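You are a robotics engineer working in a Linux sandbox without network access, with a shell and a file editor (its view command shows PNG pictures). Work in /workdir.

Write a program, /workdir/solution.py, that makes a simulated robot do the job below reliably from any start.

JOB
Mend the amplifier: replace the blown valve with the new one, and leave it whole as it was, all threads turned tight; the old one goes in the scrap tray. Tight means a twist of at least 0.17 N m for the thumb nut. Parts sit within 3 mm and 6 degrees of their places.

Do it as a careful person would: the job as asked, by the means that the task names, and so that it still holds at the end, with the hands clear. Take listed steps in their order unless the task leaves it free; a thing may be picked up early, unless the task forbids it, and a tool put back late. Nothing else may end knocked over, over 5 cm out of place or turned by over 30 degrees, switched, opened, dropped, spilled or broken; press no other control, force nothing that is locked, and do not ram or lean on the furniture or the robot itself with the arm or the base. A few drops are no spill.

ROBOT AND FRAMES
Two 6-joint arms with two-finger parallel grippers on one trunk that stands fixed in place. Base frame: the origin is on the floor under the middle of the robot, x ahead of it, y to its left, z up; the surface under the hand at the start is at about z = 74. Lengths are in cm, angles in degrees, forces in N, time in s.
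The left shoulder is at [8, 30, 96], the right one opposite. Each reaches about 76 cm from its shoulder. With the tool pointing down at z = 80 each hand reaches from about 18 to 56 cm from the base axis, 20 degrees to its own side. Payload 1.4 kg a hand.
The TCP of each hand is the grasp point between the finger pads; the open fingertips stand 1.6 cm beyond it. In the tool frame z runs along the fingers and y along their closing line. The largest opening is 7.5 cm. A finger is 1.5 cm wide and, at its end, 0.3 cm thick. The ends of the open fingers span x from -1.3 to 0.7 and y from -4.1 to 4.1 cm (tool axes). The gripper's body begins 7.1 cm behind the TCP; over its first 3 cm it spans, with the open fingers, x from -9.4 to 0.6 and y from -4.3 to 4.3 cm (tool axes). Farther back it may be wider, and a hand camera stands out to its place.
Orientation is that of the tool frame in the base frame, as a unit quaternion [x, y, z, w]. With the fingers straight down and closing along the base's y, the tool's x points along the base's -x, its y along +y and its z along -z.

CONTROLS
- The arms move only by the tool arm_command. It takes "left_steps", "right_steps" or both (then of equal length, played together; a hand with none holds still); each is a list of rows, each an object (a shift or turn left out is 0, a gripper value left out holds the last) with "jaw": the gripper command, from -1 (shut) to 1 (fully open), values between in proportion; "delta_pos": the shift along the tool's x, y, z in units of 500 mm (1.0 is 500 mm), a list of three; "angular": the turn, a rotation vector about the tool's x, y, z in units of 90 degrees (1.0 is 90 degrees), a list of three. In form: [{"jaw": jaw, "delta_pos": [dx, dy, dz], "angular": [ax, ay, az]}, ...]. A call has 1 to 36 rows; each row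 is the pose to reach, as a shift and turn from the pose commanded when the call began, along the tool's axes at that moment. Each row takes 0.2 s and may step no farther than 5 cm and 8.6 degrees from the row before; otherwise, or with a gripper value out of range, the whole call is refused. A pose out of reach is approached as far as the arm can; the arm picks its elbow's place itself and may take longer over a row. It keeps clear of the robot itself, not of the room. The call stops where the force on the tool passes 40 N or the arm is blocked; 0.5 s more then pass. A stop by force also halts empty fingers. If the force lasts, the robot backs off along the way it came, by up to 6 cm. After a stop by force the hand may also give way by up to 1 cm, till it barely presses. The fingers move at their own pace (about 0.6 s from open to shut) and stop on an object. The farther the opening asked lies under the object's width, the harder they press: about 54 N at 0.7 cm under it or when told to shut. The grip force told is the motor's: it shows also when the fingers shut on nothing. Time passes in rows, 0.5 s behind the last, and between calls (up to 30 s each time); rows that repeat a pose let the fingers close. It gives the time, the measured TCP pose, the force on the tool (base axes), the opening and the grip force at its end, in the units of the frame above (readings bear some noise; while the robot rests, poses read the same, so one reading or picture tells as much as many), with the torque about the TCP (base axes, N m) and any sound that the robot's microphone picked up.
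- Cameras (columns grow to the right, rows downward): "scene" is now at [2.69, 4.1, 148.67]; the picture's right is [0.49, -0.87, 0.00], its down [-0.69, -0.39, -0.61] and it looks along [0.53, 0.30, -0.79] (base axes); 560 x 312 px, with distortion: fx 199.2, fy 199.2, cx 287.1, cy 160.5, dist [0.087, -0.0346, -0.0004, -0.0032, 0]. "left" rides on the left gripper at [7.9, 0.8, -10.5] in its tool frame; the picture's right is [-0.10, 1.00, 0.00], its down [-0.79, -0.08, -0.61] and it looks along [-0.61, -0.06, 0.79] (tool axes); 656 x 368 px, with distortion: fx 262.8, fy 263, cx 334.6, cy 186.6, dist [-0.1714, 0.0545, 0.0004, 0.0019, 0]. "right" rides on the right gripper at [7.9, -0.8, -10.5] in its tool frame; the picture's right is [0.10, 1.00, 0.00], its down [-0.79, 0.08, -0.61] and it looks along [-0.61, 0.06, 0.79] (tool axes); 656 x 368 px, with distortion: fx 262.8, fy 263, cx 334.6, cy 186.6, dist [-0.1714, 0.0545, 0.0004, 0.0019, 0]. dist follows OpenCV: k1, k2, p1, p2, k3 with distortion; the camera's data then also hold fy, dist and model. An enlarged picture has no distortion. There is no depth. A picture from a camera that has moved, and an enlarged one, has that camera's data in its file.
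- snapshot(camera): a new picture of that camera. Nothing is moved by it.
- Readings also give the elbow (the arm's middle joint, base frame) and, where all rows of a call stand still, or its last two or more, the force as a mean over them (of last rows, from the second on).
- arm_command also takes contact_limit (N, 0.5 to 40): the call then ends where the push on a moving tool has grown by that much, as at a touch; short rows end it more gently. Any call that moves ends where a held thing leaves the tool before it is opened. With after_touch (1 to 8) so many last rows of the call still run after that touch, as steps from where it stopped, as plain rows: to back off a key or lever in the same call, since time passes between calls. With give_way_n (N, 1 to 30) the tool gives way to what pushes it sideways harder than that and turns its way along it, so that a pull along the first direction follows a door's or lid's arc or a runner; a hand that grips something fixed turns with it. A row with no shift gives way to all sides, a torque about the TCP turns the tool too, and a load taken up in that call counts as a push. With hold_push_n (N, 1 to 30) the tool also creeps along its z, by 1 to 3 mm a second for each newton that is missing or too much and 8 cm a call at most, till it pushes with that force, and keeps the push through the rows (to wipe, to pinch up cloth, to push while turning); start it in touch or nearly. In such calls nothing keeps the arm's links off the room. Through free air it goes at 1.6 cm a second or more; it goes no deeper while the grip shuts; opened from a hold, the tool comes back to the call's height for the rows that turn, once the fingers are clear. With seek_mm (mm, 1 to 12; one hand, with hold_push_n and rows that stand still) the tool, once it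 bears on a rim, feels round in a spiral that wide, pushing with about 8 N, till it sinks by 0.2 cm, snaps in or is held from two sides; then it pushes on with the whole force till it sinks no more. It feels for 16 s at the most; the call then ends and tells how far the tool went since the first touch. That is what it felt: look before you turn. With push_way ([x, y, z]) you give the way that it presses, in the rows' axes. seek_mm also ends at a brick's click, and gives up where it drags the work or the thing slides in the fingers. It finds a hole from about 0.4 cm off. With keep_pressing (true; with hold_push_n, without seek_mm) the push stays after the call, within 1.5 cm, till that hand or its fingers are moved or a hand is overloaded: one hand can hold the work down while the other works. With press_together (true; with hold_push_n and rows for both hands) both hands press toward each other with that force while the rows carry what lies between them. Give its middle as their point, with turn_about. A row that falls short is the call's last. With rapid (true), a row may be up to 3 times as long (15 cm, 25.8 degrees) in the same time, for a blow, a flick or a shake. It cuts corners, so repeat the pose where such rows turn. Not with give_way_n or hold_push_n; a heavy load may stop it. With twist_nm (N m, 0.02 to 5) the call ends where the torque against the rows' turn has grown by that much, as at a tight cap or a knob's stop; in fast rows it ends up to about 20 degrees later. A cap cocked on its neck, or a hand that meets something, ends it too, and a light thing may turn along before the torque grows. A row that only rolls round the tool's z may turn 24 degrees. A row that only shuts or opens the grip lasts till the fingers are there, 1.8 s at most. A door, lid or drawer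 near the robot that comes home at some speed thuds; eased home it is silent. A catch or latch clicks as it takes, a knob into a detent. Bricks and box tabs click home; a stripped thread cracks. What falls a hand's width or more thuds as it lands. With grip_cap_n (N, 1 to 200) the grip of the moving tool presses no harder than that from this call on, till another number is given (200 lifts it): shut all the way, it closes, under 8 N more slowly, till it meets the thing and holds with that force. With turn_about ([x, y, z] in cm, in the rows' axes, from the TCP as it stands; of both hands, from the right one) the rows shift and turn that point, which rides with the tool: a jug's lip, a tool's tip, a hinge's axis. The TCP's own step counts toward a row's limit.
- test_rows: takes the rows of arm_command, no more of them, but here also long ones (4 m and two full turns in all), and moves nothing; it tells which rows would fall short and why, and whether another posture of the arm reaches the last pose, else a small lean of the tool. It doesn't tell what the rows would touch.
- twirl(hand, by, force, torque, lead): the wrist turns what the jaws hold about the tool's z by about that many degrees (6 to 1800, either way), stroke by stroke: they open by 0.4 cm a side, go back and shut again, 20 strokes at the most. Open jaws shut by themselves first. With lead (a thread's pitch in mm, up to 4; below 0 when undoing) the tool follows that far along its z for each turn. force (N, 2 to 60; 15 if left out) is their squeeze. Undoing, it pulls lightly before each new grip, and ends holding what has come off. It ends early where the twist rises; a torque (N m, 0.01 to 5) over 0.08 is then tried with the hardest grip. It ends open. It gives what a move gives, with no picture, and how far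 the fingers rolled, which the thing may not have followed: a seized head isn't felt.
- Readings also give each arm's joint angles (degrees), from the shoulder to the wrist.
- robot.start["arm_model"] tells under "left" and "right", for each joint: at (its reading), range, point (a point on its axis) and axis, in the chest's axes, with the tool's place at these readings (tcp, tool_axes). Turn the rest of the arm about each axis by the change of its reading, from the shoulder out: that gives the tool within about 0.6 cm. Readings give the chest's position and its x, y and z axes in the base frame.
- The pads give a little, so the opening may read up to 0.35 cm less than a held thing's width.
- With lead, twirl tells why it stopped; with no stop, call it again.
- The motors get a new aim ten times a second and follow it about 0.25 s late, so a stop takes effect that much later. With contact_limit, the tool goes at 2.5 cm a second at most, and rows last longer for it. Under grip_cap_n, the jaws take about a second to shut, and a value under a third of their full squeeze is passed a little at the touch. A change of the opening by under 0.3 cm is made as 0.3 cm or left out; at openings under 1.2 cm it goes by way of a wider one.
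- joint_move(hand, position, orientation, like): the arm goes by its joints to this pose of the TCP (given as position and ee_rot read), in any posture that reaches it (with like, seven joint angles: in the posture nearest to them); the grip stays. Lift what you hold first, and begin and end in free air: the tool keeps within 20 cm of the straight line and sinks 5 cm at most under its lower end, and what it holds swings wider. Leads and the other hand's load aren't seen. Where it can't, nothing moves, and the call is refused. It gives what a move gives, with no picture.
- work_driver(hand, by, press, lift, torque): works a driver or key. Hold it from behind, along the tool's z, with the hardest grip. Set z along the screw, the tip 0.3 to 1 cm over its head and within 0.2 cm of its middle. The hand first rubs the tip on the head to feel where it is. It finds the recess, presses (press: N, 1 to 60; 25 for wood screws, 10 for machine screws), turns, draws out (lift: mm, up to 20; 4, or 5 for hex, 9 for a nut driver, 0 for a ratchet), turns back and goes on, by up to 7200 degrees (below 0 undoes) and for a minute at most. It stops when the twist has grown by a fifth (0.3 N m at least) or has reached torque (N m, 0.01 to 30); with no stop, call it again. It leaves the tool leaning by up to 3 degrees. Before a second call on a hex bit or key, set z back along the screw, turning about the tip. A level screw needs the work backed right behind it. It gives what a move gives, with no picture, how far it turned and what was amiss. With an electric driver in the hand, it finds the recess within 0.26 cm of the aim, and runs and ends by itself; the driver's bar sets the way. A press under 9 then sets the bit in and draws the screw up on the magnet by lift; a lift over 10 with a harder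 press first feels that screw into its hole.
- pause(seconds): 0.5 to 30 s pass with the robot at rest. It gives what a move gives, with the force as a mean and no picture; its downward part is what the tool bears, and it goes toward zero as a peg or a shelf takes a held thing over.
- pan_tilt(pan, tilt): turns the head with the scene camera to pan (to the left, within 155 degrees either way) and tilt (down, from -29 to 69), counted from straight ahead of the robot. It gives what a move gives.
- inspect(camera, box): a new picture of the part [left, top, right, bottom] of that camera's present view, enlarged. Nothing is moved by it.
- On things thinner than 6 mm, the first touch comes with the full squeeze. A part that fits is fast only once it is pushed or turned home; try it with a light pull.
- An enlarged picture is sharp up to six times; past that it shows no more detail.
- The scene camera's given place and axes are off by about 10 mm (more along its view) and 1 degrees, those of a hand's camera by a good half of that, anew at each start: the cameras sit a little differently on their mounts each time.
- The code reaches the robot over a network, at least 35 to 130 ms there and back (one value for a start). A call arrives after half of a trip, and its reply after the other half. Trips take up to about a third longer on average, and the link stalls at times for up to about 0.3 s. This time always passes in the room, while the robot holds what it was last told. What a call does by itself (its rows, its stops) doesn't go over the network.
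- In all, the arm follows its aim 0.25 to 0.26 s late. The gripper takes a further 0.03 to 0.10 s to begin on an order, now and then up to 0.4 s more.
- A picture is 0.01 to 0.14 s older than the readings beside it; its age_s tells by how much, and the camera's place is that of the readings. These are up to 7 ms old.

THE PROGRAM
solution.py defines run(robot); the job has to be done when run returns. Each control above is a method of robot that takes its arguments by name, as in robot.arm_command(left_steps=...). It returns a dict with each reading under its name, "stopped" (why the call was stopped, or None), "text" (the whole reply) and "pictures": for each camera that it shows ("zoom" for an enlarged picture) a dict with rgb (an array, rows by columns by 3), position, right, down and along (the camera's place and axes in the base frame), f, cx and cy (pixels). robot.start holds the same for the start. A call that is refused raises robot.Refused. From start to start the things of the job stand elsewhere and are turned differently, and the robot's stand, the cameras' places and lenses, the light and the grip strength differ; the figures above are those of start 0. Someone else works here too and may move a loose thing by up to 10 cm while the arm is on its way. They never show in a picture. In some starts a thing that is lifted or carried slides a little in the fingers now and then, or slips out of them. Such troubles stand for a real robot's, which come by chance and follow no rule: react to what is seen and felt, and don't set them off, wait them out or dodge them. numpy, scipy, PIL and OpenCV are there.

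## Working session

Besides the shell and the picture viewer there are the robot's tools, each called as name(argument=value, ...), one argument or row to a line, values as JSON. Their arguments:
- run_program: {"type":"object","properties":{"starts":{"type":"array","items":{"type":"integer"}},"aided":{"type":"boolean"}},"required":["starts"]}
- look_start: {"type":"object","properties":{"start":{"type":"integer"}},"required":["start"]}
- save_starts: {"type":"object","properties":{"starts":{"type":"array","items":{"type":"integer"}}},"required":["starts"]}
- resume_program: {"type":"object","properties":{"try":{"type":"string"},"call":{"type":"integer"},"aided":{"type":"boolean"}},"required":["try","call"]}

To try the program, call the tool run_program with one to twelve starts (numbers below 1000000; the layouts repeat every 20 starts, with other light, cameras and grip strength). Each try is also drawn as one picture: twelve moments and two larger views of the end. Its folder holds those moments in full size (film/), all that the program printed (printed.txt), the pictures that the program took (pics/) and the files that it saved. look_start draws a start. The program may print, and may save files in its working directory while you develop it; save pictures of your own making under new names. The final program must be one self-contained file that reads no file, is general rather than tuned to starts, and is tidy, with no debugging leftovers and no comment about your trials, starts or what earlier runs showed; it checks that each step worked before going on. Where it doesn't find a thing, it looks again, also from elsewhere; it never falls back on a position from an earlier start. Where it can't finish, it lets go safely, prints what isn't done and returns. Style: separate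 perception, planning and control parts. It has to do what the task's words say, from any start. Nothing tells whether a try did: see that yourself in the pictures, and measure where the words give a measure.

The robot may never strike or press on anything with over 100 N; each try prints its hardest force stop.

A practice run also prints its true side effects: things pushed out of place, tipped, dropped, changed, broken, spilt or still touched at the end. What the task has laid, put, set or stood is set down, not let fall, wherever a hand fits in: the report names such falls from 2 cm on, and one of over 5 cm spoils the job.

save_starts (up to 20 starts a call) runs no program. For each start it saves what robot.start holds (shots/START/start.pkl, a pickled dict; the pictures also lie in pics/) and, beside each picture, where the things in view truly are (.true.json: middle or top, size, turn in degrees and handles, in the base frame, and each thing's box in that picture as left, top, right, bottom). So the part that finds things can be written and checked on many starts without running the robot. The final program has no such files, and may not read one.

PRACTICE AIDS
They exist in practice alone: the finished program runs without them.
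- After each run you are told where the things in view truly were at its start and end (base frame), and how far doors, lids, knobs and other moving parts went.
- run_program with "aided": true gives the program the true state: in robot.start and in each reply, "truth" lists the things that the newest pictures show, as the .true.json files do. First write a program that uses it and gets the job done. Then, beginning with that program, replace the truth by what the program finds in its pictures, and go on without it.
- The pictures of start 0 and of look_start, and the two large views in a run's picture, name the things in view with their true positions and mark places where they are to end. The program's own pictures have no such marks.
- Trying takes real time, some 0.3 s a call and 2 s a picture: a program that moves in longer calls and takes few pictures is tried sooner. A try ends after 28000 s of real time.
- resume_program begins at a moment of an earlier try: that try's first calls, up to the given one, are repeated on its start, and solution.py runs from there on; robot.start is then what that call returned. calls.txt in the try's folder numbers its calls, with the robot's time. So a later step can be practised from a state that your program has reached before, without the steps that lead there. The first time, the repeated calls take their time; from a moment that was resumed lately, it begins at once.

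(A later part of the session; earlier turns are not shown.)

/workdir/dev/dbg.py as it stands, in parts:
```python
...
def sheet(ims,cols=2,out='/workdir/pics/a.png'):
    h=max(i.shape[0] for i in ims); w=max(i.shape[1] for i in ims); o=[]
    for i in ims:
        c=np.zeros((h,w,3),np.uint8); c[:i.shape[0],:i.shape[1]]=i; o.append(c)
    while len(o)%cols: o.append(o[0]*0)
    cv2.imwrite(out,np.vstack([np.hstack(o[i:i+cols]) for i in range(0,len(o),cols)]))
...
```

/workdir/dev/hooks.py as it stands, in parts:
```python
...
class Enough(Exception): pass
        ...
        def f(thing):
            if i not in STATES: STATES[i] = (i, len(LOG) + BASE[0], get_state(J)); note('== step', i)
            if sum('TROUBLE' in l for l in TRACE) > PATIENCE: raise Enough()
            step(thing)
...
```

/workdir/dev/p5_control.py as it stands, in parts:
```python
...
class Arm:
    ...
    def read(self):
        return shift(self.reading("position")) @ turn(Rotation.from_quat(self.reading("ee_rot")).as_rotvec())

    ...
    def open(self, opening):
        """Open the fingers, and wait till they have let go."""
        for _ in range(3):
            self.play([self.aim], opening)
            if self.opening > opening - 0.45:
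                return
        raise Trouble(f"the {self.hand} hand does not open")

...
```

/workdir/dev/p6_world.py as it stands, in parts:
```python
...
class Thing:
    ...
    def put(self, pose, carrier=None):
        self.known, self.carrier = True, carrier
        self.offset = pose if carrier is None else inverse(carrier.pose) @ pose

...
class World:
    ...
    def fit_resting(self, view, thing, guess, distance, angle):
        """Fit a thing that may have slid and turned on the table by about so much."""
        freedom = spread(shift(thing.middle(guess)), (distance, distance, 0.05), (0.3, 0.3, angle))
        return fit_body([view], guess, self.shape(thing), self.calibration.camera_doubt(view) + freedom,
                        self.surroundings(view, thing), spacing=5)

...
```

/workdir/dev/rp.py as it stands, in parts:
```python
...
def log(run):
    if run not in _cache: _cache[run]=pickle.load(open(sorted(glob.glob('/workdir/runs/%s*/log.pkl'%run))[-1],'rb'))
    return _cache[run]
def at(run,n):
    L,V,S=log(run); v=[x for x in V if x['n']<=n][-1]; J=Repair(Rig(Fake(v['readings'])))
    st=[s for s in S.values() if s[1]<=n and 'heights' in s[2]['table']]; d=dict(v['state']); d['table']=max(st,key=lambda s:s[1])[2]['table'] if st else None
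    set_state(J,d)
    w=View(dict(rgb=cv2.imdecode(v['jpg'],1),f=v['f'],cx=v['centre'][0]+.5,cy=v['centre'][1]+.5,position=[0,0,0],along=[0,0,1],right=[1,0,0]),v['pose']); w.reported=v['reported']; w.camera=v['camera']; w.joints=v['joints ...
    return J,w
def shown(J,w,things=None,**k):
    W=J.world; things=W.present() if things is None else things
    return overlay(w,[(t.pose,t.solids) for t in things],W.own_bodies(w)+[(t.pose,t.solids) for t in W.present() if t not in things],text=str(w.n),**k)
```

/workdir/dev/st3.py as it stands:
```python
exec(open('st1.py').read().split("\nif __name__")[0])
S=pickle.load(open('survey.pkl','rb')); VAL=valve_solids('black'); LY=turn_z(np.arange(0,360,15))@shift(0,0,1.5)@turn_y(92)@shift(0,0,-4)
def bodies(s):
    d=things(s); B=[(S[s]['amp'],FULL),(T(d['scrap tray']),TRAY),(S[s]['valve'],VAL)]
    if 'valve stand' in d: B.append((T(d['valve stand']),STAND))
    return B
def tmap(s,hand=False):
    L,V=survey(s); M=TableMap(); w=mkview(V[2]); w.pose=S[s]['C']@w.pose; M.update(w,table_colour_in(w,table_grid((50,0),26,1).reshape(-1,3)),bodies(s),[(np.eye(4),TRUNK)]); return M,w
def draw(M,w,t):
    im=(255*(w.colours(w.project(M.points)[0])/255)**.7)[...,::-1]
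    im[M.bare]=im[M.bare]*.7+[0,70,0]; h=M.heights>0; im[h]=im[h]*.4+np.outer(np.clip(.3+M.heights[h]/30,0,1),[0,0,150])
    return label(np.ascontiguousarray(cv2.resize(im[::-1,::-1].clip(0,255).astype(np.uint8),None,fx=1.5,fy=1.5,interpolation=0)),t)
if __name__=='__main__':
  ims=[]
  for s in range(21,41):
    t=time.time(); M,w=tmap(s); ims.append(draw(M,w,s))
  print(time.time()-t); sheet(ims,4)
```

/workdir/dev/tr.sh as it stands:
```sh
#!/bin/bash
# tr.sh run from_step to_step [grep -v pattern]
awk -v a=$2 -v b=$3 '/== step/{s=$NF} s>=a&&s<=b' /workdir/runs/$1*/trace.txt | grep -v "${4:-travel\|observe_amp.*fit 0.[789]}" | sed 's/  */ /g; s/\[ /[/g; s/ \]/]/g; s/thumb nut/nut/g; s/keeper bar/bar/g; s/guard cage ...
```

```bash
cd /workdir/dev && ls ../runs | tail -8; W=170 ./tr.sh 022_start6 5 9 | head -220
```

```text
021_start14
021_start3
021_start6
021_start7
022_start14
022_start3
022_start6
022_start7
 217 354.6 == step 5
 217 354.6 take_off(shield)
 217 354.6 transfer(shield, .) -> l16 cost 1.5 
 217 354.6 bring(shield, .)
 217 354.6 transfer(shield, .) -> l16 cost 1.5 
 217 354.6 grasp(shield, l16, @[43. 16.8 79.3])
 226 366.9 close 30 width 3.89 grip 26.2
 226 366.9 -> True shield at [43.03 16.83 83.7] err [0.63 -1.17 -0.1] tilt 0.0/0 
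 228 366.9 fit_gripped(view228, shield, 0.25, 2.50) -> fit 0.59/104 
 228 366.9 bias [0. 0. 0. 0. 0. 0.] shield at [43.04 16.82 83.69] err [0.64 -1.18 -0.11] tilt 0.0/0
 228 366.9 lift(left, shield)
 229 369.1 heard pop
 229 369.1 push -8 moved [0.1 -1.24 -0.1] [0.23 -0.05 1.34] F [-2.6 0.5 -1.4]
 231 373.2 -> shield at [42.93 16.86 96.45] err [0.73 -1.14 -0.05] tilt 0.3/1 
 231 373.2 transfer(shield, .) -> l16 cost 0.2 
 233 375.3 fit_gripped(view233, shield, 0.25, 2.50) -> fit 0.57/101 
 233 375.3 fit_gripped(view233, shield, 0.80, 12) -> fit 0.57/101 
 233 375.3 sight_load(left, shield) -> shield at [34.02 28.87 83.19] err [1.22 -0.63 -0.11] tilt 1.5/1 
 233 375.3 set_down(left, shield, @[34. 29. 74.4])
 239 383.5 release(left, shield) -> shield at [33.94 28.94 78.31] err [1.24 -0.66 -0.09] tilt 0.4/0 
 239 383.5 -> shield at [33.94 28.94 78.31] err [1.24 -0.66 -0.09] tilt 0.4/0 
 240 383.5 fit_resting(view240, shield, @[33.9 28.9 73.9], 0.60, 4) -> fit 0.58/121 
 240 383.5 fit_resting(view240, shield, @[33.9 28.9 74.], 0.80, 8) -> fit 0.57/121 
 240 383.5 sight(left, shield) -> shield at [33.9 28.92 78.3] err [1.2 -0.68 -0.1] tilt 0.5/0 
 240 383.5 == step 6
 240 383.5 scrap(old)
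 240 383.5 bring(old, .)
 240 383.5 transfer(old, .) -> l1 cost 9.5 cpu 1.6
 240 383.5 grasp(old, l1, @[43. 16.8 79.4])
 249 397.1 close 25 width 2.77 grip 26.9
 249 397.1 -> True old at [43.03 16.79 83.29] err [0.63 -1.21 -0.21] tilt 0.0/0 
 251 397.1 fit_gripped(view251, old, 0.25, 2.50) -> fit 0.69/51 
 251 397.1 bias [0.02 0.01 0.05 -0.12 0.35 0.07] old at [43.03 16.79 83.29] err [0.63 -1.21 -0.21] tilt 0.0/0
 251 397.1 lift(left, old)
 252 399.4 push -8 moved [-0.19 -0.29 0.14] [0.06 -0.01 0.02] F [-1. -0.1 -8.5]
 253 401.2 heard pop
 253 401.2 push -13 moved [-3.43 -5.31 2.92] [1.67 -1.46 3.43] F [0.3 0.7 -0.8]
 255 404.3 -> old at [42.87 16.68 90.09] err [0.47 -1.32 -0.11] tilt 0.8/1 
 255 404.3 transfer(old, .) -> l1 cost 7.8 cpu 1.6
 257 412.8 fit_resting(view257, tray, @[43. -6.3 73.9], 0.60, 4) -> fit 0.00/0 
 257 412.8 !! TROUBLE the tray is not where it was
 257 412.8 recover(old)
 257 412.8 back_off()
 259 414.6 survey((amplifier,tray))
 263 415.7 find_in(view262, tray) -> tray at [43.03 -6.26 75.39] err [-0.07 -1.16 -0.11] tilt 0.1/0 
 266 418.7 find_in(view266, tray) -> tray at [43.03 -6.26 75.39] err [-0.07 -1.16 -0.11] tilt 0.1/0 
 269 421.4 find_in(view269, tray) -> tray at [43.03 -6.26 75.39] err [-0.07 -1.16 -0.11] tilt 0.1/0 
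 273 433.5 fit_resting(view273, tray, @[42.6 -6.3 74.], 0.80, 8) -> fit 0.43/103 
 273 433.5 find_in(view272, tray) -> tray at [43.03 -6.26 75.39] err [-0.07 -1.16 -0.11] tilt 0.1/0 cpu 2.9
 276 438.2 fit_resting(view276, tray, @[44. -6.2 74.], 0.80, 8) -> fit 0.72/142 
 276 438.2 find_in(view275, tray) -> tray at [43.02 -6.18 75.19] err [-0.08 -1.08 -0.31] tilt 0.5/0 cpu 3.5
 276 438.2 scrap(old)
 276 438.2 bring(old, .)
 276 438.2 transfer(old, .) -> l1 cost 7.8 cpu 1.6
 279 454.8 fit_resting(view279, tray, @[43. -6.2 73.7], 0.60, 4) -> fit 0.66/11 
 279 454.8 sight(scene, tray) -> tray at [43.23 -6.49 75.2] err [0.13 -1.39 -0.3] tilt 0.5/0 
 280 454.8 fit_gripped(view280, old, 0.25, 2.50) -> fit 0.86/122 
 280 454.8 sight_load(left, old) -> old at [43.27 -5.88 80.85] err [-0.03 -1.38 -0.15] tilt 55.0/58 
 280 454.8 set_down(left, old, @[46.4 -5. 74.9])
 285 461.7 release(left, old) -> old at [43.47 -6.49 76.94] err [0.07 -1.49 0.94] tilt 61.7/92 
 285 461.7 -> old at [43.47 -6.49 76.94] err [0.07 -1.49 0.94] tilt 61.7/92 
 288 471.1 tray_is_filled(view288) -> True 
 288 471.1 == step 7
 288 471.1 fit_part(new)
 288 471.1 bring(new, ., None)
 288 471.1 transfer(new, .) -> r29>l0 cost 14.9 
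 288 471.1 grasp(new, r29, @[45.6 -15.6 75.5])
 290 475.3 fit_resting(view290, new, @[45.6 -15.6 75.5], 0.60, 4) -> fit 0.95/161 
 290 475.3 sight(right, new) -> new at [49.53 -15.59 74.96] err [-0.57 -1.19 -0.54] tilt 92.3/92 
 294 480.3 close 25 width 3.08 grip 20.4
 294 480.3 -> True new at [49.53 -15.59 74.96] err [-0.57 -1.19 -0.54] tilt 92.3/92 
 294 480.3 lift(right, new)
 296 483.0 -> new at [49.02 -15.72 78.64] err [-0.48 -1.12 -0.46] tilt 93.5/93 
 296 483.0 transfer(new, .) -> r29>l0 cost 14.8 
 296 483.0 hand_over(new, r29, l0)
 297 483.0 fit_gripped(view297, new, 0.25, 2.50) -> fit 0.82/110 
 297 483.0 sight_load(right, new) -> new at [48.99 -15.73 78.74] err [-0.51 -1.13 -0.36] tilt 93.2/93 
 306 498.8 close 25 width 2.79 grip 26.8
 308 501.7 transfer(new, .) -> l0 cost 0.9 
 309 506.4 mate(left, new, @[43. 16.8 79.4])
 312 509.3 fit_gripped(view312, new, 0.25, 2.50) -> fit 0.81/120 
 312 509.3 sight_load(left, new) -> new at [42.89 16.49 90.55] err [0.69 -1.41 -0.45] tilt 0.3/2 
 324 522.4 -> new at [43.02 16.8 83.29] err [0.62 -1.3 -0.41] tilt 0.0/2 
 324 522.4 press_home(left, new)
 325 523.7 close 40 width 2.77 grip 31.8
 326 525.5 push 12 moved [0.02 0.25 -0.18] [-0.01 0.16 -0.13] F [-0.8 0.9 10.6]
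 327 527.3 heard snap
 327 527.3 push 21 moved [-0.1 0.94 0.05] [0. 0.09 -0.32] F [1.7 -2. 19.3]
 328 529.1 push 0 moved [-0.44 0.33 0.11] [0.07 -0.07 -0.19] F [4.2 -3.4 0.2]
 331 532.4 release(left, new, amplifier) -> new at [43.02 16.8 83.29] err [0.62 -1.2 -0.21] tilt 0.0/0 
 331 532.4 check_seated(left, new)
 333 532.4 fit_seated(view333, new) -> fit 0.82/123 
 333 532.4 == step 8
 333 532.4 fit_part(shield)
 333 532.4 bring(shield, ., l16)
 333 532.4 transfer(shield, .) -> l16 cost -4.5 
 333 532.4 grasp(shield, l16, @[33.9 29. 73.9])
 335 537.1 fit_resting(view335, shield, @[33.9 29. 73.9], 0.60, 4) -> fit 0.56/122 
 335 537.1 fit_resting(view335, shield, @[33.9 29.1 74.], 0.80, 8) -> fit 0.56/123 
 335 537.1 sight(left, shield) -> shield at [33.89 29.1 78.28] err [1.19 -0.5 -0.12] tilt 0.8/0 
 342 544.6 close 30 width 3.89 grip 26.3
 342 544.6 -> True shield at [33.89 29.1 78.28] err [1.19 -0.6 -0.12] tilt 0.8/0 
 342 544.6 lift(left, shield)
 344 547.2 -> shield at [33.62 29.25 82.38] err [1.12 -0.55 -0.12] tilt 1.0/0 
 344 547.2 transfer(shield, .) -> l16 cost 1.2 
 344 547.2 mate(left, shield, @[43. 16.8 79.3])
 347 549.4 fit_gripped(view347, shield, 0.25, 2.50) -> fit 0.52/100 
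 347 549.4 fit_gripped(view347, shield, 0.80, 12) -> fit 0.52/100 
 347 549.4 sight_load(left, shield) -> shield at [42.73 16.93 96.76] err [0.73 -1.17 -0.14] tilt 0.2/0 
 368 572.1 -> shield at [43.04 16.79 83.69] err [0.64 -1.21 -0.21] tilt 0.0/0 
 368 572.1 press_home(left, shield)
 369 572.9 close 40 width 3.89 grip 32.0
 370 574.7 push 12 moved [-0.18 0.27 0.01] [-0.07 0.15 -0.08] F [0.3 0. 12.2]
 371 576.5 push 21 moved [-0.59 0.57 0.07] [-0.14 0.24 -0.16] F [1.5 -0.8 20.4]
 372 578.4 heard snap
 372 578.4 push 27 moved [-0.48 1.6 0.15] [-0.5 0.43 -0.67] F [-0.5 0. 24.6]
 373 580.2 push 0 moved [-0.23 -0.12 0.05] [0.03 0.03 -0.11] F [-0.8 0.3 -1.2]
 376 583.4 release(left, shield, amplifier) -> shield at [43.04 16.79 83.69] err [0.64 -1.21 -0.11] tilt 0.0/0 
 376 583.4 check_seated(left, shield)
 378 583.4 fit_seated(view378, shield) -> fit 0.59/132 
 378 583.4 == step 9
 378 583.4 fit_part(bar)
 378 583.4 bring(bar, ., l14)
 378 583.4 transfer(bar, .) -> l14 cost 4.1 
 378 583.4 grasp(bar, l14, @[32.2 10.3 74.])
 380 588.5 fit_resting(view380, bar, @[32.2 10.3 74.], 0.60, 4) -> fit 0.68/115 
 380 588.5 sight(left, bar) -> bar at [32.04 10.31 74.4] err [0.24 -0.89 -0.] tilt 0.2/0 
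 386 594.6 close 35 width 1.72 grip 31.6
 386 594.6 -> True bar at [32.04 10.31 74.4] err [0.24 -0.89 -0.] tilt 0.2/0 
 386 594.6 lift(left, bar)
 388 597.2 -> bar at [31.86 10.4 78.32] err [0.16 -0.9 0.02] tilt 0.9/1 
 388 597.2 transfer(bar, .) -> l14 cost 5.4 
 388 597.2 mate(left, bar, @[43.1 16.8 88.1])
 392 606.4 fit_gripped(view392, bar, 0.25, 2.50) -> fit 0.93/92 
 392 606.4 sight_load(left, bar) -> bar at [43.37 16.62 93.63] err [0.57 -0.98 0.03] tilt 1.0/1 
 405 618.8 missed([-0.03 0.01]) -> None 
 411 625.0 missed([0.01 0.01]) -> None 
 417 631.1 missed([0.03 -0.05]) -> None 
 423 637.2 missed([0.02 0.]) -> None 
 429 643.6 missed([0.02 0.02]) -> None 
 435 650.0 missed([-0.04 0.02]) -> None 
 441 656.1 missed([-0.08 -0.03]) -> None 
 447 662.2 missed([0.03 0.]) -> None 
 453 668.6 missed([0.01 0.]) -> None 
 459 674.9 missed([0.03 0.01]) -> None 
 465 681.2 missed([0.02 0.01]) -> None 
 471 687.6 missed([-0.01 0.02]) -> None 
 477 693.9 missed([0.01 -0.]) -> None 
 483 700.2 missed([-0.04 0.03]) -> None 
 489 706.4 !! TROUBLE the bar does not go on
 489 706.4 recover(bar)
 489 706.4 back_off()
 491 708.8 survey((amplifier))
```

```bash
cd /workdir/dev && cat fr.py ed.py dbg.py pl1.py; ls ../shots | head -30; ls ../pics
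```

```text
exec(open('rp.py').read())
def readpose(r,h): return shift(r[h+'_position'])@turn(Rotation.from_quat(r[h+'_ee_rot']).as_rotvec())
def jr(r,h):
    q=np.array(r[h+'_joint angles']); s=SIDE[h]; return np.array([-s*q[0],q[1],q[3],q[4],s*(q[5]-90),-s*q[6]])
def data(run,h):
    L,V,S=log(run); aim=None; out=[]; marks={v['n']:v['state']['aims'][h][0] for v in V}; last=None
    for i,(n,k,r) in enumerate(L):
        if i+1 in marks: aim=marks[i+1]
        if n!='arm_command': continue
        rows=k.get(h+'_steps')
        if rows and aim is not None:
            aims=[aim]+[aim@from_twist(np.r_[np.array(x['delta_pos'])*50,np.array(x['angular'])*np.pi/2]) for x in rows]
            told=solve_arm(h,np.array(aims))[0]; aim=aims[-1]
            if r['stopped'] or 'out of reach' in r['text']: aim=None; continue
            out.append(dict(n=i+1,told=told,read=solve_arm(h,readpose(r,h))[0],before=last,free=r[h+'_gripper_force']<2,F=r[h+'_contact_force'],q=jr(r,h)))
        last=solve_arm(h,readpose(r,h))[0]
    return out
if __name__=='__main__':
  for run,h in (('022_start7','right'),('022_start6','left')):
    D=data(run,h); print(run,h)
    for d in [d for d in D if d['free']][:38] if h=='left' else [d for d in D if d['n']>300]:
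        print(d['n'],len(d['told'])-1,'last',np.round(d['told'][-1]-d['told'][max(-3,-len(d['told']))],1),'moved',np.round(d['read']-d['before'],1),'lag',d['told'][-1]-d['read'],np.round(d['q'][1:4]))
def sub(f,a,b,count=1):
    s=open('/workdir/dev/'+f).read()
    assert s.count(a)>=1,(f,'missing',a[:70])
    assert count==0 or s.count(a)==count,(f,s.count(a),a[:70])
    open('/workdir/dev/'+f,'w').write(s.replace(a,b))
def between(f,a,b,new):
    s=open('/workdir/dev/'+f).read(); assert s.count(a)==1,(f,s.count(a),a); i=s.index(a); j=s.index(b,i+1) if b else len(s)
    open('/workdir/dev/'+f,'w').write(s[:i]+new+s[j:])
import pickle,glob,os,sys,time
np.set_printoptions(precision=2,suppress=True,linewidth=170)
def overlay(view,bodies,others=(),scale=2,gamma=0.6,spacing=4,crop=None,text=None,flip=False):
    im=(255*(np.clip(view.rgb,0,255)/255)**gamma).astype(np.uint8)[...,::-1]
    im=np.ascontiguousarray(cv2.resize(im,None,fx=scale,fy=scale,interpolation=cv2.INTER_CUBIC))
    for k,(p,s) in enumerate(bodies):
        e=Edges(view,p,s,list(others)+[b for j,b in enumerate(bodies) if j!=k],spacing)
        for q,sg in zip(e.pixels,e.signed):
            cv2.circle(im,tuple(np.rint(((q+.5)*scale-.5)*16).astype(int).tolist()),10,(0,255,0) if sg else (255,255,0),-1,cv2.LINE_AA,4)
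    if crop is not None: im=np.ascontiguousarray(im[int(crop[1]*scale):int(crop[3]*scale),int(crop[0]*scale):int(crop[2]*scale)])
    if flip: im=np.ascontiguousarray(im[::-1,::-1])
    if text: cv2.putText(im,text,(4,16),0,0.55,(0,255,255),1)
    return im
def sheet(ims,cols=2,out='/workdir/pics/a.png'):
    h=max(i.shape[0] for i in ims); w=max(i.shape[1] for i in ims); o=[]
    for i in ims:
        c=np.zeros((h,w,3),np.uint8); c[:i.shape[0],:i.shape[1]]=i; o.append(c)
    while len(o)%cols: o.append(o[0]*0)
    cv2.imwrite(out,np.vstack([np.hstack(o[i:i+cols]) for i in range(0,len(o),cols)]))
def tw(T):
    t=to_twist(T); return np.r_[t[:3],np.degrees(t[3:])]
def true(r,name): return [t for t in r.get('truth',[]) if t['name']==name and 'centre' in t]
def true_amp(r):
    c=true(r,'guard cage')[0]; a=true(r,'valve amplifier')[0]
    return shift(c['centre'][0],c['centre'][1],74)@turn_z(c['yaw'])
exec(open('st3.py').read().split("\nif __name__")[0])
for f in ('p4_calib','p6_world','p7_plan'): exec(open(f+'.py').read())
class FakeArm:
    def __init__(s,h): s.hand=h; s.pose=Planner.rest_pose(h); s.opening=7.5
    true_joints=property(lambda s: solve_arm(s.hand,s.pose)[0])
def make(s):
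    c=Calibration(); W=World(c,{h:FakeArm(h) for h in HANDS}); B=bodies(s); W.table,w=tmap(s)
    c.place_amplifier(B[0][0]); W.chassis.known=True; W.tray.put(B[1][0]); P=B[2][0]
    W.new_valve.put(shift(*apply(P,(0,0,4))[:2],75.5)@turn_z(bearing(P[:3,2]))@turn_y(92)@shift(0,0,-4))
    if len(B)>3: W.stand.put(B[3][0])
    return W,Planner(W),w
def vg(h):
    G=VALVE_HANDLING.grasps[h.grasp]; return '%s(%.1f,%d)'%(h.hand[0],apply(G,PINCH)[2],round(np.degrees(np.arctan2(G[0,2],-G[2,2]))))
def show(p): return 'NONE' if p is None else '>'.join(map(vg,p.holds))+' %.1f'%p.cost
if __name__=='__main__':
  keep=None; ims=[]
  for s in range(21,41):
    W,P,w=make(s); t=time.time()
    if keep: P.__dict__.update(keep)
    else: P.passing; keep=dict(hand_overs=P.hand_overs,passing=P.passing); print('tables %.1f'%(time.time()-t))
    t=time.time(); o=P.transfer(W.old_valve,P.in_tray(),W.covers); n=P.transfer(W.new_valve,P.socket(),W.covers+[W.old_valve]); t1=time.time()
    st=[P.strokes(x) for x in W.nuts]; t2=time.time(); P.allot_spots()
    print(s,'old',show(o),'| new',show(n),'|',[x and (x[0].hand[0],10+5*x[0].grasp,int(x[2]-x[1])) for x in st],len(P.spots),'%.1f %.1f %.1f'%(t1-t,t2-t1,time.time()-t2))
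    im=draw(W.table,w,s)
    for part,pose in P.spots.items():
        q=apply(pose,corners_of(part.bulk)); q=np.c_[(80-q[:,1])*3,(105-q[:,0])*3].astype(np.int32); cv2.fillConvexPoly(im,cv2.convexHull(q),{'guard cage':(0,0,0),'valve shield':(255,0,255),'keeper bar':(255,255,255),'thumb nut':(0,255,255)}[part.name])
    ims.append(im[60:290,60:420].copy()); label(ims[-1],s)
  sheet(ims,4)
0
1
10
11
12
13
14
15
16
17
18
19
2
3
4
5
6
7
8
9
a.png
b.png
m0.png
m1.png
m2.png
m3.png
```

```bash
cd /workdir/dev && OMP_NUM_THREADS=1 python3 fr.py | head -50; W=170 ./tr.sh 022_start7 7 7 | head -60
```

```text
022_start7 right
301 12 last [ -9.6  -4.8  -0.9   3.    2.3 -12.1] moved [-68.  -34.2  -5.8  21.4  15.9 -85.7] lag [-0.13 -0.34 -0.15  0.2   0.24 -0.39] [-2. 98. 63.]
303 20 last [ 2.1  3.  -1.5 -1.7  0.2  3.2] moved [ 72.   70.  -55.7 -24.4   3.8  50.8] lag [ 0.21  0.51 -0.11 -0.36  0.08  0.33] [68. 42. 38.]
305 3 last [-0.1  1.1  1.9 -2.7 -0.   0. ] moved [-0.   1.5  3.  -4.3 -0.1  0. ] lag [ 0.12  0.49 -0.   -0.29  0.19  0.33] [69. 45. 34.]
306 1 last [ 0.1  0.4  0.  -0.3  0.2  0.3] moved [ 0.1  0.8 -0.1 -0.4  0.1  0.4] lag [ 0.09  0.14  0.14 -0.13  0.23  0.23] [70. 45. 34.]
307 1 last [-0.  -0.3  0.1  0.1  0.  -0.1] moved [-0.1 -0.  -0.2  0.1  0.2 -0. ] lag [ 0.19 -0.11  0.47 -0.11  0.03  0.2 ] [70. 45. 34.]
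308 3 last [ 0.   1.4  0.6 -2.  -0.   0. ] moved [ 0.1  1.1  0.9 -3.3  0.   0.1] lag [0.08 0.83 0.55 0.08 0.02 0.08] [71. 46. 31.]
310 7 last [-0.  -0.8 -2.7  3.2  0.1  0. ] moved [-0.  -2.9 -6.3 10.3  0.2  0. ] lag [ 0.12 -1.02  0.69 -0.65  0.03  0.18] [68. 40. 41.]
311 20 last [-3.   1.8  2.4  0.8 -0.1 -0. ] moved [-72.1 -71.3  58.1  22.   -4.2 -51.5] lag [-0.11  0.34  0.17  0.25  0.18 -0.22] [-3. 98. 63.]
316 20 last [ 4.5  5.5 -3.3 -2.5 -2.2  5.7] moved [ 78.8  74.3 -62.7 -17.9 -19.6  51.9] lag [ 0.09  0.58 -0.89  0.3  -0.18  0.02] [71. 35. 45.]
318 2 last [  0.5  10.8 -19.8   9.    0.5  -0. ] moved [  0.5   6.3 -10.5   3.7   0.   -0.1] lag [  0.13   5.09 -10.12   5.55   0.28   0.04] [77. 24. 48.]
320 2 last [-0.1  1.4  0.  -1.1  0.5  0. ] moved [-0.1  4.1 -5.5  2.1  0.2  0.1] lag [ 0.1   2.48 -4.63  2.39  0.54 -0.  ] [81. 20. 50.]
321 1 last [ 0.1 -1.8  4.1 -2.1  0.5 -0. ] moved [ 0.  -1.6  5.5 -2.8  0.6 -0.1] lag [ 0.15  2.25 -6.01  3.1   0.43  0.06] [80. 23. 48.]
322 1 last [ 0.1 -1.1  0.7 -0.4 -0.   0.1] moved [-0.1  1.8 -7.1  3.5  0.1  0.4] lag [ 0.28 -0.72  1.84 -0.78  0.3  -0.23] [82. 16. 52.]
323 5 last [ 0.   3.1 -3.3  1.   0.  -0. ] moved [ 0.1  1.9  2.3 -2.7  0.1 -0.2] lag [ 0.18  2.83 -3.78  1.93  0.15 -0.04] [84. 19. 49.]
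324 1 last [ 0.  -0.6  1.6 -1.5 -0.3 -0.1] moved [ 0.1  2.1 -4.   2.1 -0.2 -0.3] lag [ 0.15  0.17  1.8  -1.64  0.09  0.2 ] [85. 17. 50.]
325 1 last [-0.   1.2 -2.2  0.4 -0.1  0.2] moved [ 0.  -1.2  2.5 -1.2 -0.1  0.2] lag [ 0.1   2.51 -2.88  0.02  0.07  0.16] [84. 19. 49.]
326 1 last [-0.  -0.7  1.6 -1.5 -0.  -0. ] moved [ 0.  -1.3  2.2 -1.8 -0.1 -0.1] lag [ 0.02  3.14 -3.46  0.27  0.19  0.27] [84. 19. 49.]
327 1 last [0. 0. 0. 0. 0. 0.] moved [ 0.   1.3 -1.8  0.4 -0.1  0.1] lag [ 0.01  1.81 -1.67 -0.1   0.3   0.16] [85. 17. 49.]
328 4 last [ 0.  -0.5 -1.5  1.9 -0.1  0. ] moved [ 0.1 -0.8  0.4  1.3  0.  -0.1] lag [ 0.05  0.62 -3.08  1.43  0.07  0.23] [83. 20. 49.]
329 3 last [ 0.  -1.2 -1.3  2.5  0.  -0. ] moved [ 0.  -2.  -1.1  3.4  0.1 -0.1] lag [ 0.   -0.15 -1.98  0.8  -0.02  0.28] [82. 18. 53.]
331 2 last [ 0.6 -6.9 13.6 -5.4 -0.1  0.5] moved [ 0.5 -7.2 13.2 -5.6 -0.1  0.3] lag [ 0.26 -0.39 -0.24  0.34 -0.09  0.51] [75. 29. 48.]
022_start6 left
3 2 last [0. 0. 0. 0. 0. 0.] moved [ 0.   0.  -0.3  0.  -0.   0. ] lag [-0.08  0.2  -0.62  0.43  0.11  0.03] [ 4. 94. 84.]
5 8 last [13.7 -1.6  1.  -4.7  0.1 -0.1] moved [ 54.6  -6.1   3.8 -18.6   0.8  -0.7] lag [ 0.11 -0.37 -0.03 -0.39 -0.34  0.42] [-2. 98. 65.]
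15 11 last [-9.8  0.1  1.6 -0.6  0.  -0.3] moved [-72.2   0.6  11.2  -3.7  -0.4  -1.9] lag [-0.41  0.07  0.72 -0.68  0.7  -0.35] [ -1. 109.  62.]
17 10 last [ -0.    3.6   8.2 -11.8   0.   -0. ] moved [ 34.6   7.1  14.7 -17.7 -38.   78.8] lag [ 0.08  0.37  0.25 -0.37 -0.23  0.16] [  6. 123.  44.]
19 15 last [ -5.4  -0.5  -0.    0.2   5.4 -12.9] moved [ -50.1   -7.3   -8.9   14.    50.4 -120.4] lag [-0.25 -0.08  0.03  0.15  0.46 -0.4 ] [ -1. 114.  58.]
21 11 last [13.7 -0.2 -2.4  1.4 -1.9  7.3] moved [ 87.3  -0.5 -15.9   8.9 -12.2  46.2] lag [ 0.01 -0.01 -0.3   0.32 -0.27 -0.05] [-2. 98. 67.]
36 10 last [-9.7  4.4 -3.7  0.8 -0.  -0. ] moved [-62.5  29.4 -24.3   4.8  -0.7   0.3] lag [-0.06  0.29 -0.33  0.14  0.26 -0.19] [28. 74. 72.]
38 2 last [ 0.1 -0.   5.1 -4.9  0.  -0. ] moved [ 0.  -0.1  4.6 -4.4 -0.  -0.1] lag [ 0.    0.32  0.18 -0.37  0.27 -0.12] [28. 79. 67.]
39 1 last [-0.   0.3  0.2 -0.4  0.2 -0.1] moved [ 0.1  0.1  0.4 -0.6 -0.   0.1] lag [-0.07  0.56 -0.05 -0.17  0.52 -0.3 ] [28. 79. 67.]
40 3 last [-0.   0.3  2.9 -3.2 -0.   0. ] moved [-0.1  0.5  4.3 -4.9  0.   0. ] lag [ 0.03  0.51  0.02 -0.08  0.5  -0.31] [28. 83. 62.]
41 1 last [ 0.   0.2 -0.1  0.2  0.2 -0.2] moved [ 0.1  0.2 -0.3  0.3  0.1 -0.2] lag [-0.07  0.46  0.17 -0.14  0.62 -0.27] [28. 83. 62.]
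46 1 last [-0.  0.  0.  0. -0. -0.] moved [ 0.   0.   0.1 -0.2 -0.1 -0.1] lag [-0.06  0.63 -0.09 -0.77  0.02 -0.2 ] [28. 83. 77.]
47 10 last [-0.   0.2 -0.3  7.8 -0.3 45.6] moved [ -3.2   0.   -0.1  -1.  -20.1 222. ] lag [-0.07  0.59  0.06  0.09  1.38  0.16] [29. 82. 76.]
48 1 last [-0.1  0.1  0.   0.2  0.8  0.4] moved [-0.2  0.1  0.  -0.2  1.6  0.3] lag [0.08 0.62 0.06 0.47 0.62 0.28] [29. 82. 76.]
51 1 last [0. 0. 0. 0. 0. 0.] moved [ 0.   0.   0.1 -0.1 -0.  -0.2] lag [-0.13  0.46  0.14 -0.1   1.14 -0.55] [29. 82. 77.]
52 10 last [-0.   0.2 -0.3  7.8 -0.3 45.6] moved [ -3.4  -0.1   0.1  -0.8 -17.3 221.6] lag [ 0.08  0.52  0.07  0.45 -0.16  0.25] [29. 82. 76.]
53 1 last [ 0.1 -0.1  0.   0.3 -1.3  0.1] moved [ 0.5  0.1 -0.1  0.5 -0.7  0.2] lag [-0.23  0.33  0.19  0.29 -0.73  0.14] [29. 82. 76.]
55 1 last [0. 0. 0. 0. 0. 0.] moved [-0.   0.   0.  -0.3  0.1 -0.2] lag [-0.06  0.68 -0.35  0.69  0.13 -0.25] [28. 83. 76.]
56 10 last [-0.   0.2 -0.3  7.8 -0.3 45.6] moved [ -3.3   0.4  -0.5   0.4 -18.4 221.7] lag [ 0.08  0.32  0.17  0.15 -0.13  0.44] [29. 82. 77.]
58 1 last [0. 0. 0. 0. 0. 0.] moved [-0.1 -0.1  0.  -0.2 -0.1 -0.2] lag [-0.17  0.4   0.02  0.16  0.12 -0.36] [29. 82. 77.]
59 10 last [-0.   0.2 -0.3  7.8 -0.3 45.6] moved [ -3.5   0.1  -0.1  -0.3 -18.8 221.7] lag [0.08 0.33 0.08 0.28 0.21 0.31] [29. 82. 77.]
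60 1 last [ 0.  -0.2 -0.  -0.1  0.2  0.1] moved [ 0.3 -0.2  0.3 -0.1  0.1  0.6] lag [-0.2   0.33 -0.27  0.27  0.35 -0.19] [29. 82. 77.]
62 1 last [0. 0. 0. 0. 0. 0.] moved [-0.1  0.1 -0.2  0.   0.1  0.1] lag [-0.13  0.2   0.06 -0.13  0.09 -0.42] [29. 82. 77.]
63 10 last [-0.   0.2 -0.3  7.8 -0.3 45.6] moved [ -3.    0.    0.1  -0.5 -18.8 222.2] lag [-0.36  0.17 -0.02  0.16  0.17 -0.25] [29. 82. 77.]
64 1 last [-0.4 -0.2 -0.1 -0.1 -0.  -0.5] moved [-0.5  0.2 -0.2  0.3  0.1 -0.2] lag [-0.26 -0.16  0.16 -0.23  0.09 -0.51] [29. 82. 77.]
66 1 last [0. 0. 0. 0. 0. 0.] moved [-0.1  0.5 -1.   0.6  0.1 -0.2] lag [-0.28 -0.15  0.36 -0.34 -0.   -0.27] [29. 82. 77.]
67 10 last [-0.   0.2 -0.3  7.8 -0.3 45.6] moved [ -3.3  -0.4   0.6  -1.  -19.  222.2] lag [-0.19  0.23 -0.25  0.53  0.29 -0.03] [29. 82. 76.]
 302 464.9 == step 7
 302 464.9 fit_part(new)
 302 464.9 bring(new, ., None)
 302 464.9 transfer(new, .) -> r37>l0 cost 28.1 
 302 464.9 grasp(new, r37, @[65.8 -9.1 75.6])
 304 469.9 fit_resting(view304, new, @[65.8 -9.1 75.6], 0.60, 4) -> fit 0.83/126 
 304 469.9 sight(right, new) -> new at [62.26 -7.28 75.11] err [0.46 -0.68 -0.49] tilt 91.7/92 
 308 474.6 !! TROUBLE something keeps the fingers from the new
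 308 474.6 recover(new)
 308 474.6 back_off()
 311 482.3 survey((amplifier))
 315 483.4 fit_part(new)
 315 483.4 bring(new, ., None)
 315 483.4 transfer(new, .) -> r36>l1 cost 35.5 
 315 483.4 grasp(new, r36, @[65.6 -9.3 75.2])
 317 489.5 fit_resting(view317, new, @[65.6 -9.3 75.2], 0.60, 4) -> fit 0.91/151 
 317 489.5 sight(right, new) -> new at [63.06 -6.16 75.18] err [0.56 -0.96 -0.32] tilt 91.4/92 
 319 490.9 fit_resting(view319, new, @[66.4 -8.1 75.3], 0.60, 4) -> fit 0.93/150 
 319 490.9 sight(right, new) -> new at [63.13 -6.1 75.14] err [0.63 -0.9 -0.36] tilt 90.8/92 
 327 500.3 close 25 width 3.14 grip 23.2
 327 500.3 -> True new at [63.13 -6.1 75.14] err [0.63 -0.8 -0.36] tilt 90.8/92 
 327 500.3 lift(right, new)
 329 503.1 !! TROUBLE the new did not come along
 329 503.1 recover(new)
 329 503.1 back_off()
 331 505.0 survey((amplifier))
```

```bash
cd /workdir/dev && cat > t.py <<'EOF'
exec(open('rp.py').read())
import re
for run in ('022_start6','022_start3','022_start7','022_start14'):
    tr=open(glob.glob('/workdir/runs/%s*/trace.txt'%run)[0]).read()
    print(run,[ (m[0][4:],int(m[1]),m[2][:9],m[3]) for m in re.findall(r'(fit_resting|fit_gripped|fit_seated)\(view(\d+), (new valve|valve shield|keeper bar|scrap tray).*-> fit ([\d.]+)',tr)])
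L,V,S=log('022_start6')
for t in L[289][2]['truth']: print(t)
EOF
OMP_NUM_THREADS=1 python3 t.py
```

```text
022_start6 [('resting', 33, 'scrap tra', '0.77'), ('resting', 34, 'new valve', '0.98'), ('gripped', 194, 'keeper ba', '0.95'), ('gripped', 199, 'keeper ba', '0.86'), ('resting', 206, 'keeper ba', '0.45'), ('resting', 217, 'keeper ba', '1.00'), ('gripped', 228, 'valve shi', '0.59'), ('gripped', 233, 'valve shi', '0.57'), ('gripped', 233, 'valve shi', '0.57'), ('resting', 240, 'valve shi', '0.58'), ('resting', 240, 'valve shi', '0.57'), ('resting', 257, 'scrap tra', '0.00'), ('resting', 273, 'scrap tra', '0.43'), ('resting', 276, 'scrap tra', '0.72'), ('resting', 279, 'scrap tra', '0.66'), ('resting', 290, 'new valve', '0.95'), ('gripped', 297, 'new valve', '0.82'), ('gripped', 312, 'new valve', '0.81'), ('seated', 333, 'new valve', '0.82'), ('resting', 335, 'valve shi', '0.56'), ('resting', 335, 'valve shi', '0.56'), ('gripped', 347, 'valve shi', '0.52'), ('gripped', 347, 'valve shi', '0.52'), ('seated', 378, 'valve shi', '0.59'), ('resting', 380, 'keeper ba', '0.68'), ('gripped', 392, 'keeper ba', '0.93')]
022_start3 [('resting', 33, 'scrap tra', '0.79'), ('resting', 34, 'new valve', '0.96'), ('gripped', 189, 'keeper ba', '0.82'), ('gripped', 193, 'keeper ba', '0.75'), ('resting', 200, 'keeper ba', '0.85'), ('gripped', 208, 'valve shi', '0.63'), ('gripped', 213, 'valve shi', '0.68'), ('gripped', 213, 'valve shi', '0.69'), ('resting', 220, 'valve shi', '0.59'), ('resting', 220, 'valve shi', '0.60'), ('resting', 236, 'scrap tra', '0.80'), ('resting', 236, 'scrap tra', '0.80'), ('resting', 247, 'new valve', '0.92'), ('resting', 249, 'new valve', '0.81'), ('gripped', 266, 'new valve', '0.84'), ('gripped', 281, 'new valve', '0.82'), ('seated', 305, 'new valve', '0.82'),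 ('resting', 307, 'valve shi', '0.54'), ('resting', 307, 'valve shi', '0.58'), ('resting', 321, 'valve shi', '0.77')]
022_start7 [('resting', 33, 'scrap tra', '0.61'), ('resting', 34, 'new valve', '0.89'), ('gripped', 231, 'keeper ba', '0.81'), ('gripped', 235, 'keeper ba', '0.84'), ('resting', 242, 'keeper ba', '0.88'), ('gripped', 254, 'valve shi', '0.57'), ('gripped', 259, 'valve shi', '0.62'), ('gripped', 259, 'valve shi', '0.62'), ('resting', 266, 'valve shi', '0.56'), ('resting', 266, 'valve shi', '0.55'), ('resting', 294, 'scrap tra', '0.63'), ('resting', 294, 'scrap tra', '0.63'), ('resting', 304, 'new valve', '0.83'), ('resting', 317, 'new valve', '0.91'), ('resting', 319, 'new valve', '0.93')]
022_start14 [('resting', 33, 'scrap tra', '0.81'), ('resting', 34, 'new valve', '0.83'), ('gripped', 186, 'keeper ba', '0.96'), ('gripped', 190, 'keeper ba', '0.94'), ('resting', 197, 'keeper ba', '0.96'), ('gripped', 205, 'valve shi', '0.63'), ('gripped', 211, 'valve shi', '0.51'), ('gripped', 211, 'valve shi', '0.53'), ('resting', 218, 'valve shi', '0.58'), ('resting', 218, 'valve shi', '0.58'), ('resting', 237, 'scrap tra', '0.83'), ('resting', 248, 'new valve', '0.14'), ('resting', 248, 'new valve', '0.63')]
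{'name': 'valve amplifier', 'centre': [46.1, 17.4, 82.6], 'size': [24.0, 15.6, 17.3], 'yaw': -100.0, 'tilt': 0, 'foot_top_z': [74.0, 91.3]}
{'name': 'keeper bar', 'centre': [31.8, 11.2, 74.4], 'size': [15.2, 1.8, 0.8], 'yaw': 92.0, 'tilt': 0, 'foot_top_z': [74.0, 74.8]}
{'name': 'guard cage', 'centre': [38.8, 38.1, 80.3], 'size': [17.0, 5.6, 12.6], 'yaw': 2.0, 'tilt': 0, 'foot_top_z': [74.0, 86.6]}
{'name': 'new valve', 'centre': [50.1, -14.4, 75.5], 'size': [3.2, 3.2, 8.0], 'yaw': 80.0, 'tilt': 92, 'foot_top_z': [73.5, 77.5]}
{'name': 'valve shield', 'centre': [32.7, 29.6, 78.4], 'size': [4.1, 4.1, 8.8], 'yaw': -73.0, 'tilt': 0, 'foot_top_z': [74.0, 82.8]}
{'name': 'thumb nut', 'centre': [52.8, 38.8, 74.6], 'size': [2.5, 2.4, 1.3], 'yaw': 3.0, 'tilt': 0, 'foot_top_z': [74.0, 75.3]}
{'name': 'thumb nut', 'centre': [30.8, -0.8, 74.6], 'size': [2.5, 2.4, 1.3], 'yaw': -113.0, 'tilt': 0, 'foot_top_z': [74.0, 75.3]}
{'name': 'scrap tray', 'top': [43.1, -5.1, 74.4], 'size': [12.2, 9.2], 'yaw': 7.0}
{'name': 'valve stand', 'centre': [56.9, -15.2, 74.9], 'size': [10.4, 5.0, 1.8], 'yaw': -90.0, 'tilt': 0, 'foot_top_z': [74.0, 75.8]}
{'name': 'scrap tray', 'centre': [43.1, -5.1, 75.5], 'size': [13.0, 10.0, 3.0], 'yaw': -173.0, 'tilt': 0, 'foot_top_z': [74.0, 77.0]}
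{'name': 'white jack socket', 'centre': [50.7, -39.8, 74.7], 'size': [2.1, 1.5, 1.5], 'yaw': -90.0, 'tilt': 0, 'foot_top_z': [74.0, 75.5]}
{'name': 'transistor', 'centre': [44.7, -40.0, 74.7], 'size': [1.0, 1.0, 1.4], 'yaw': -90.0, 'tilt': 0, 'foot_top_z': [74.0, 75.4]}
{'name': 'black jack socket', 'centre': [56.7, -40.2, 74.7], 'size': [2.1, 1.5, 1.5], 'yaw': -90.0, 'tilt': 0, 'foot_top_z': [74.0, 75.5]}
{'name': 'leaflet', 'centre': [76.9, -1.5, 87.3], 'size': [42.0, 19.3, 26.5], 'yaw': -100.0, 'tilt': 0, 'foot_top_z': [74.0, 100.5]}
{'name': 'blue potentiometer', 'centre': [50.7, -46.2, 75.7], 'size': [1.6, 1.6, 3.4], 'yaw': -90.0, 'tilt': 0, 'foot_top_z': [74.0, 77.4]}
{'name': 'yellow potentiometer', 'centre': [44.7, -46.2, 75.7], 'size': [1.6, 1.6, 3.4], 'yaw': -90.0, 'tilt': 0, 'foot_top_z': [74.0, 77.4]}
```

```bash
cd /workdir/dev && cat > t.py <<'EOF'
exec(open('rp.py').read())
ims=[]
for run,n,name in (('022_start6',240,'shield'),('022_start3',307,'shield'),('022_start6',206,'bar'),('022_start6',290,'new_valve'),('022_start14',248,'new_valve'),('022_start7',317,'new_valve')):
    J,w=at(run,n); W=J.world; t=getattr(W,name); f=W.fit_resting(w,t,t.pose,0.6,4); t.put(f.pose)
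    ims.append(cv2.resize(shown(J,w,[t],spacing=7),None,fx=.65,fy=.65,interpolation=cv2.INTER_AREA))
sheet(ims,2)
EOF
OMP_NUM_THREADS=1 python3 t.py
```

```text
(no output)
```

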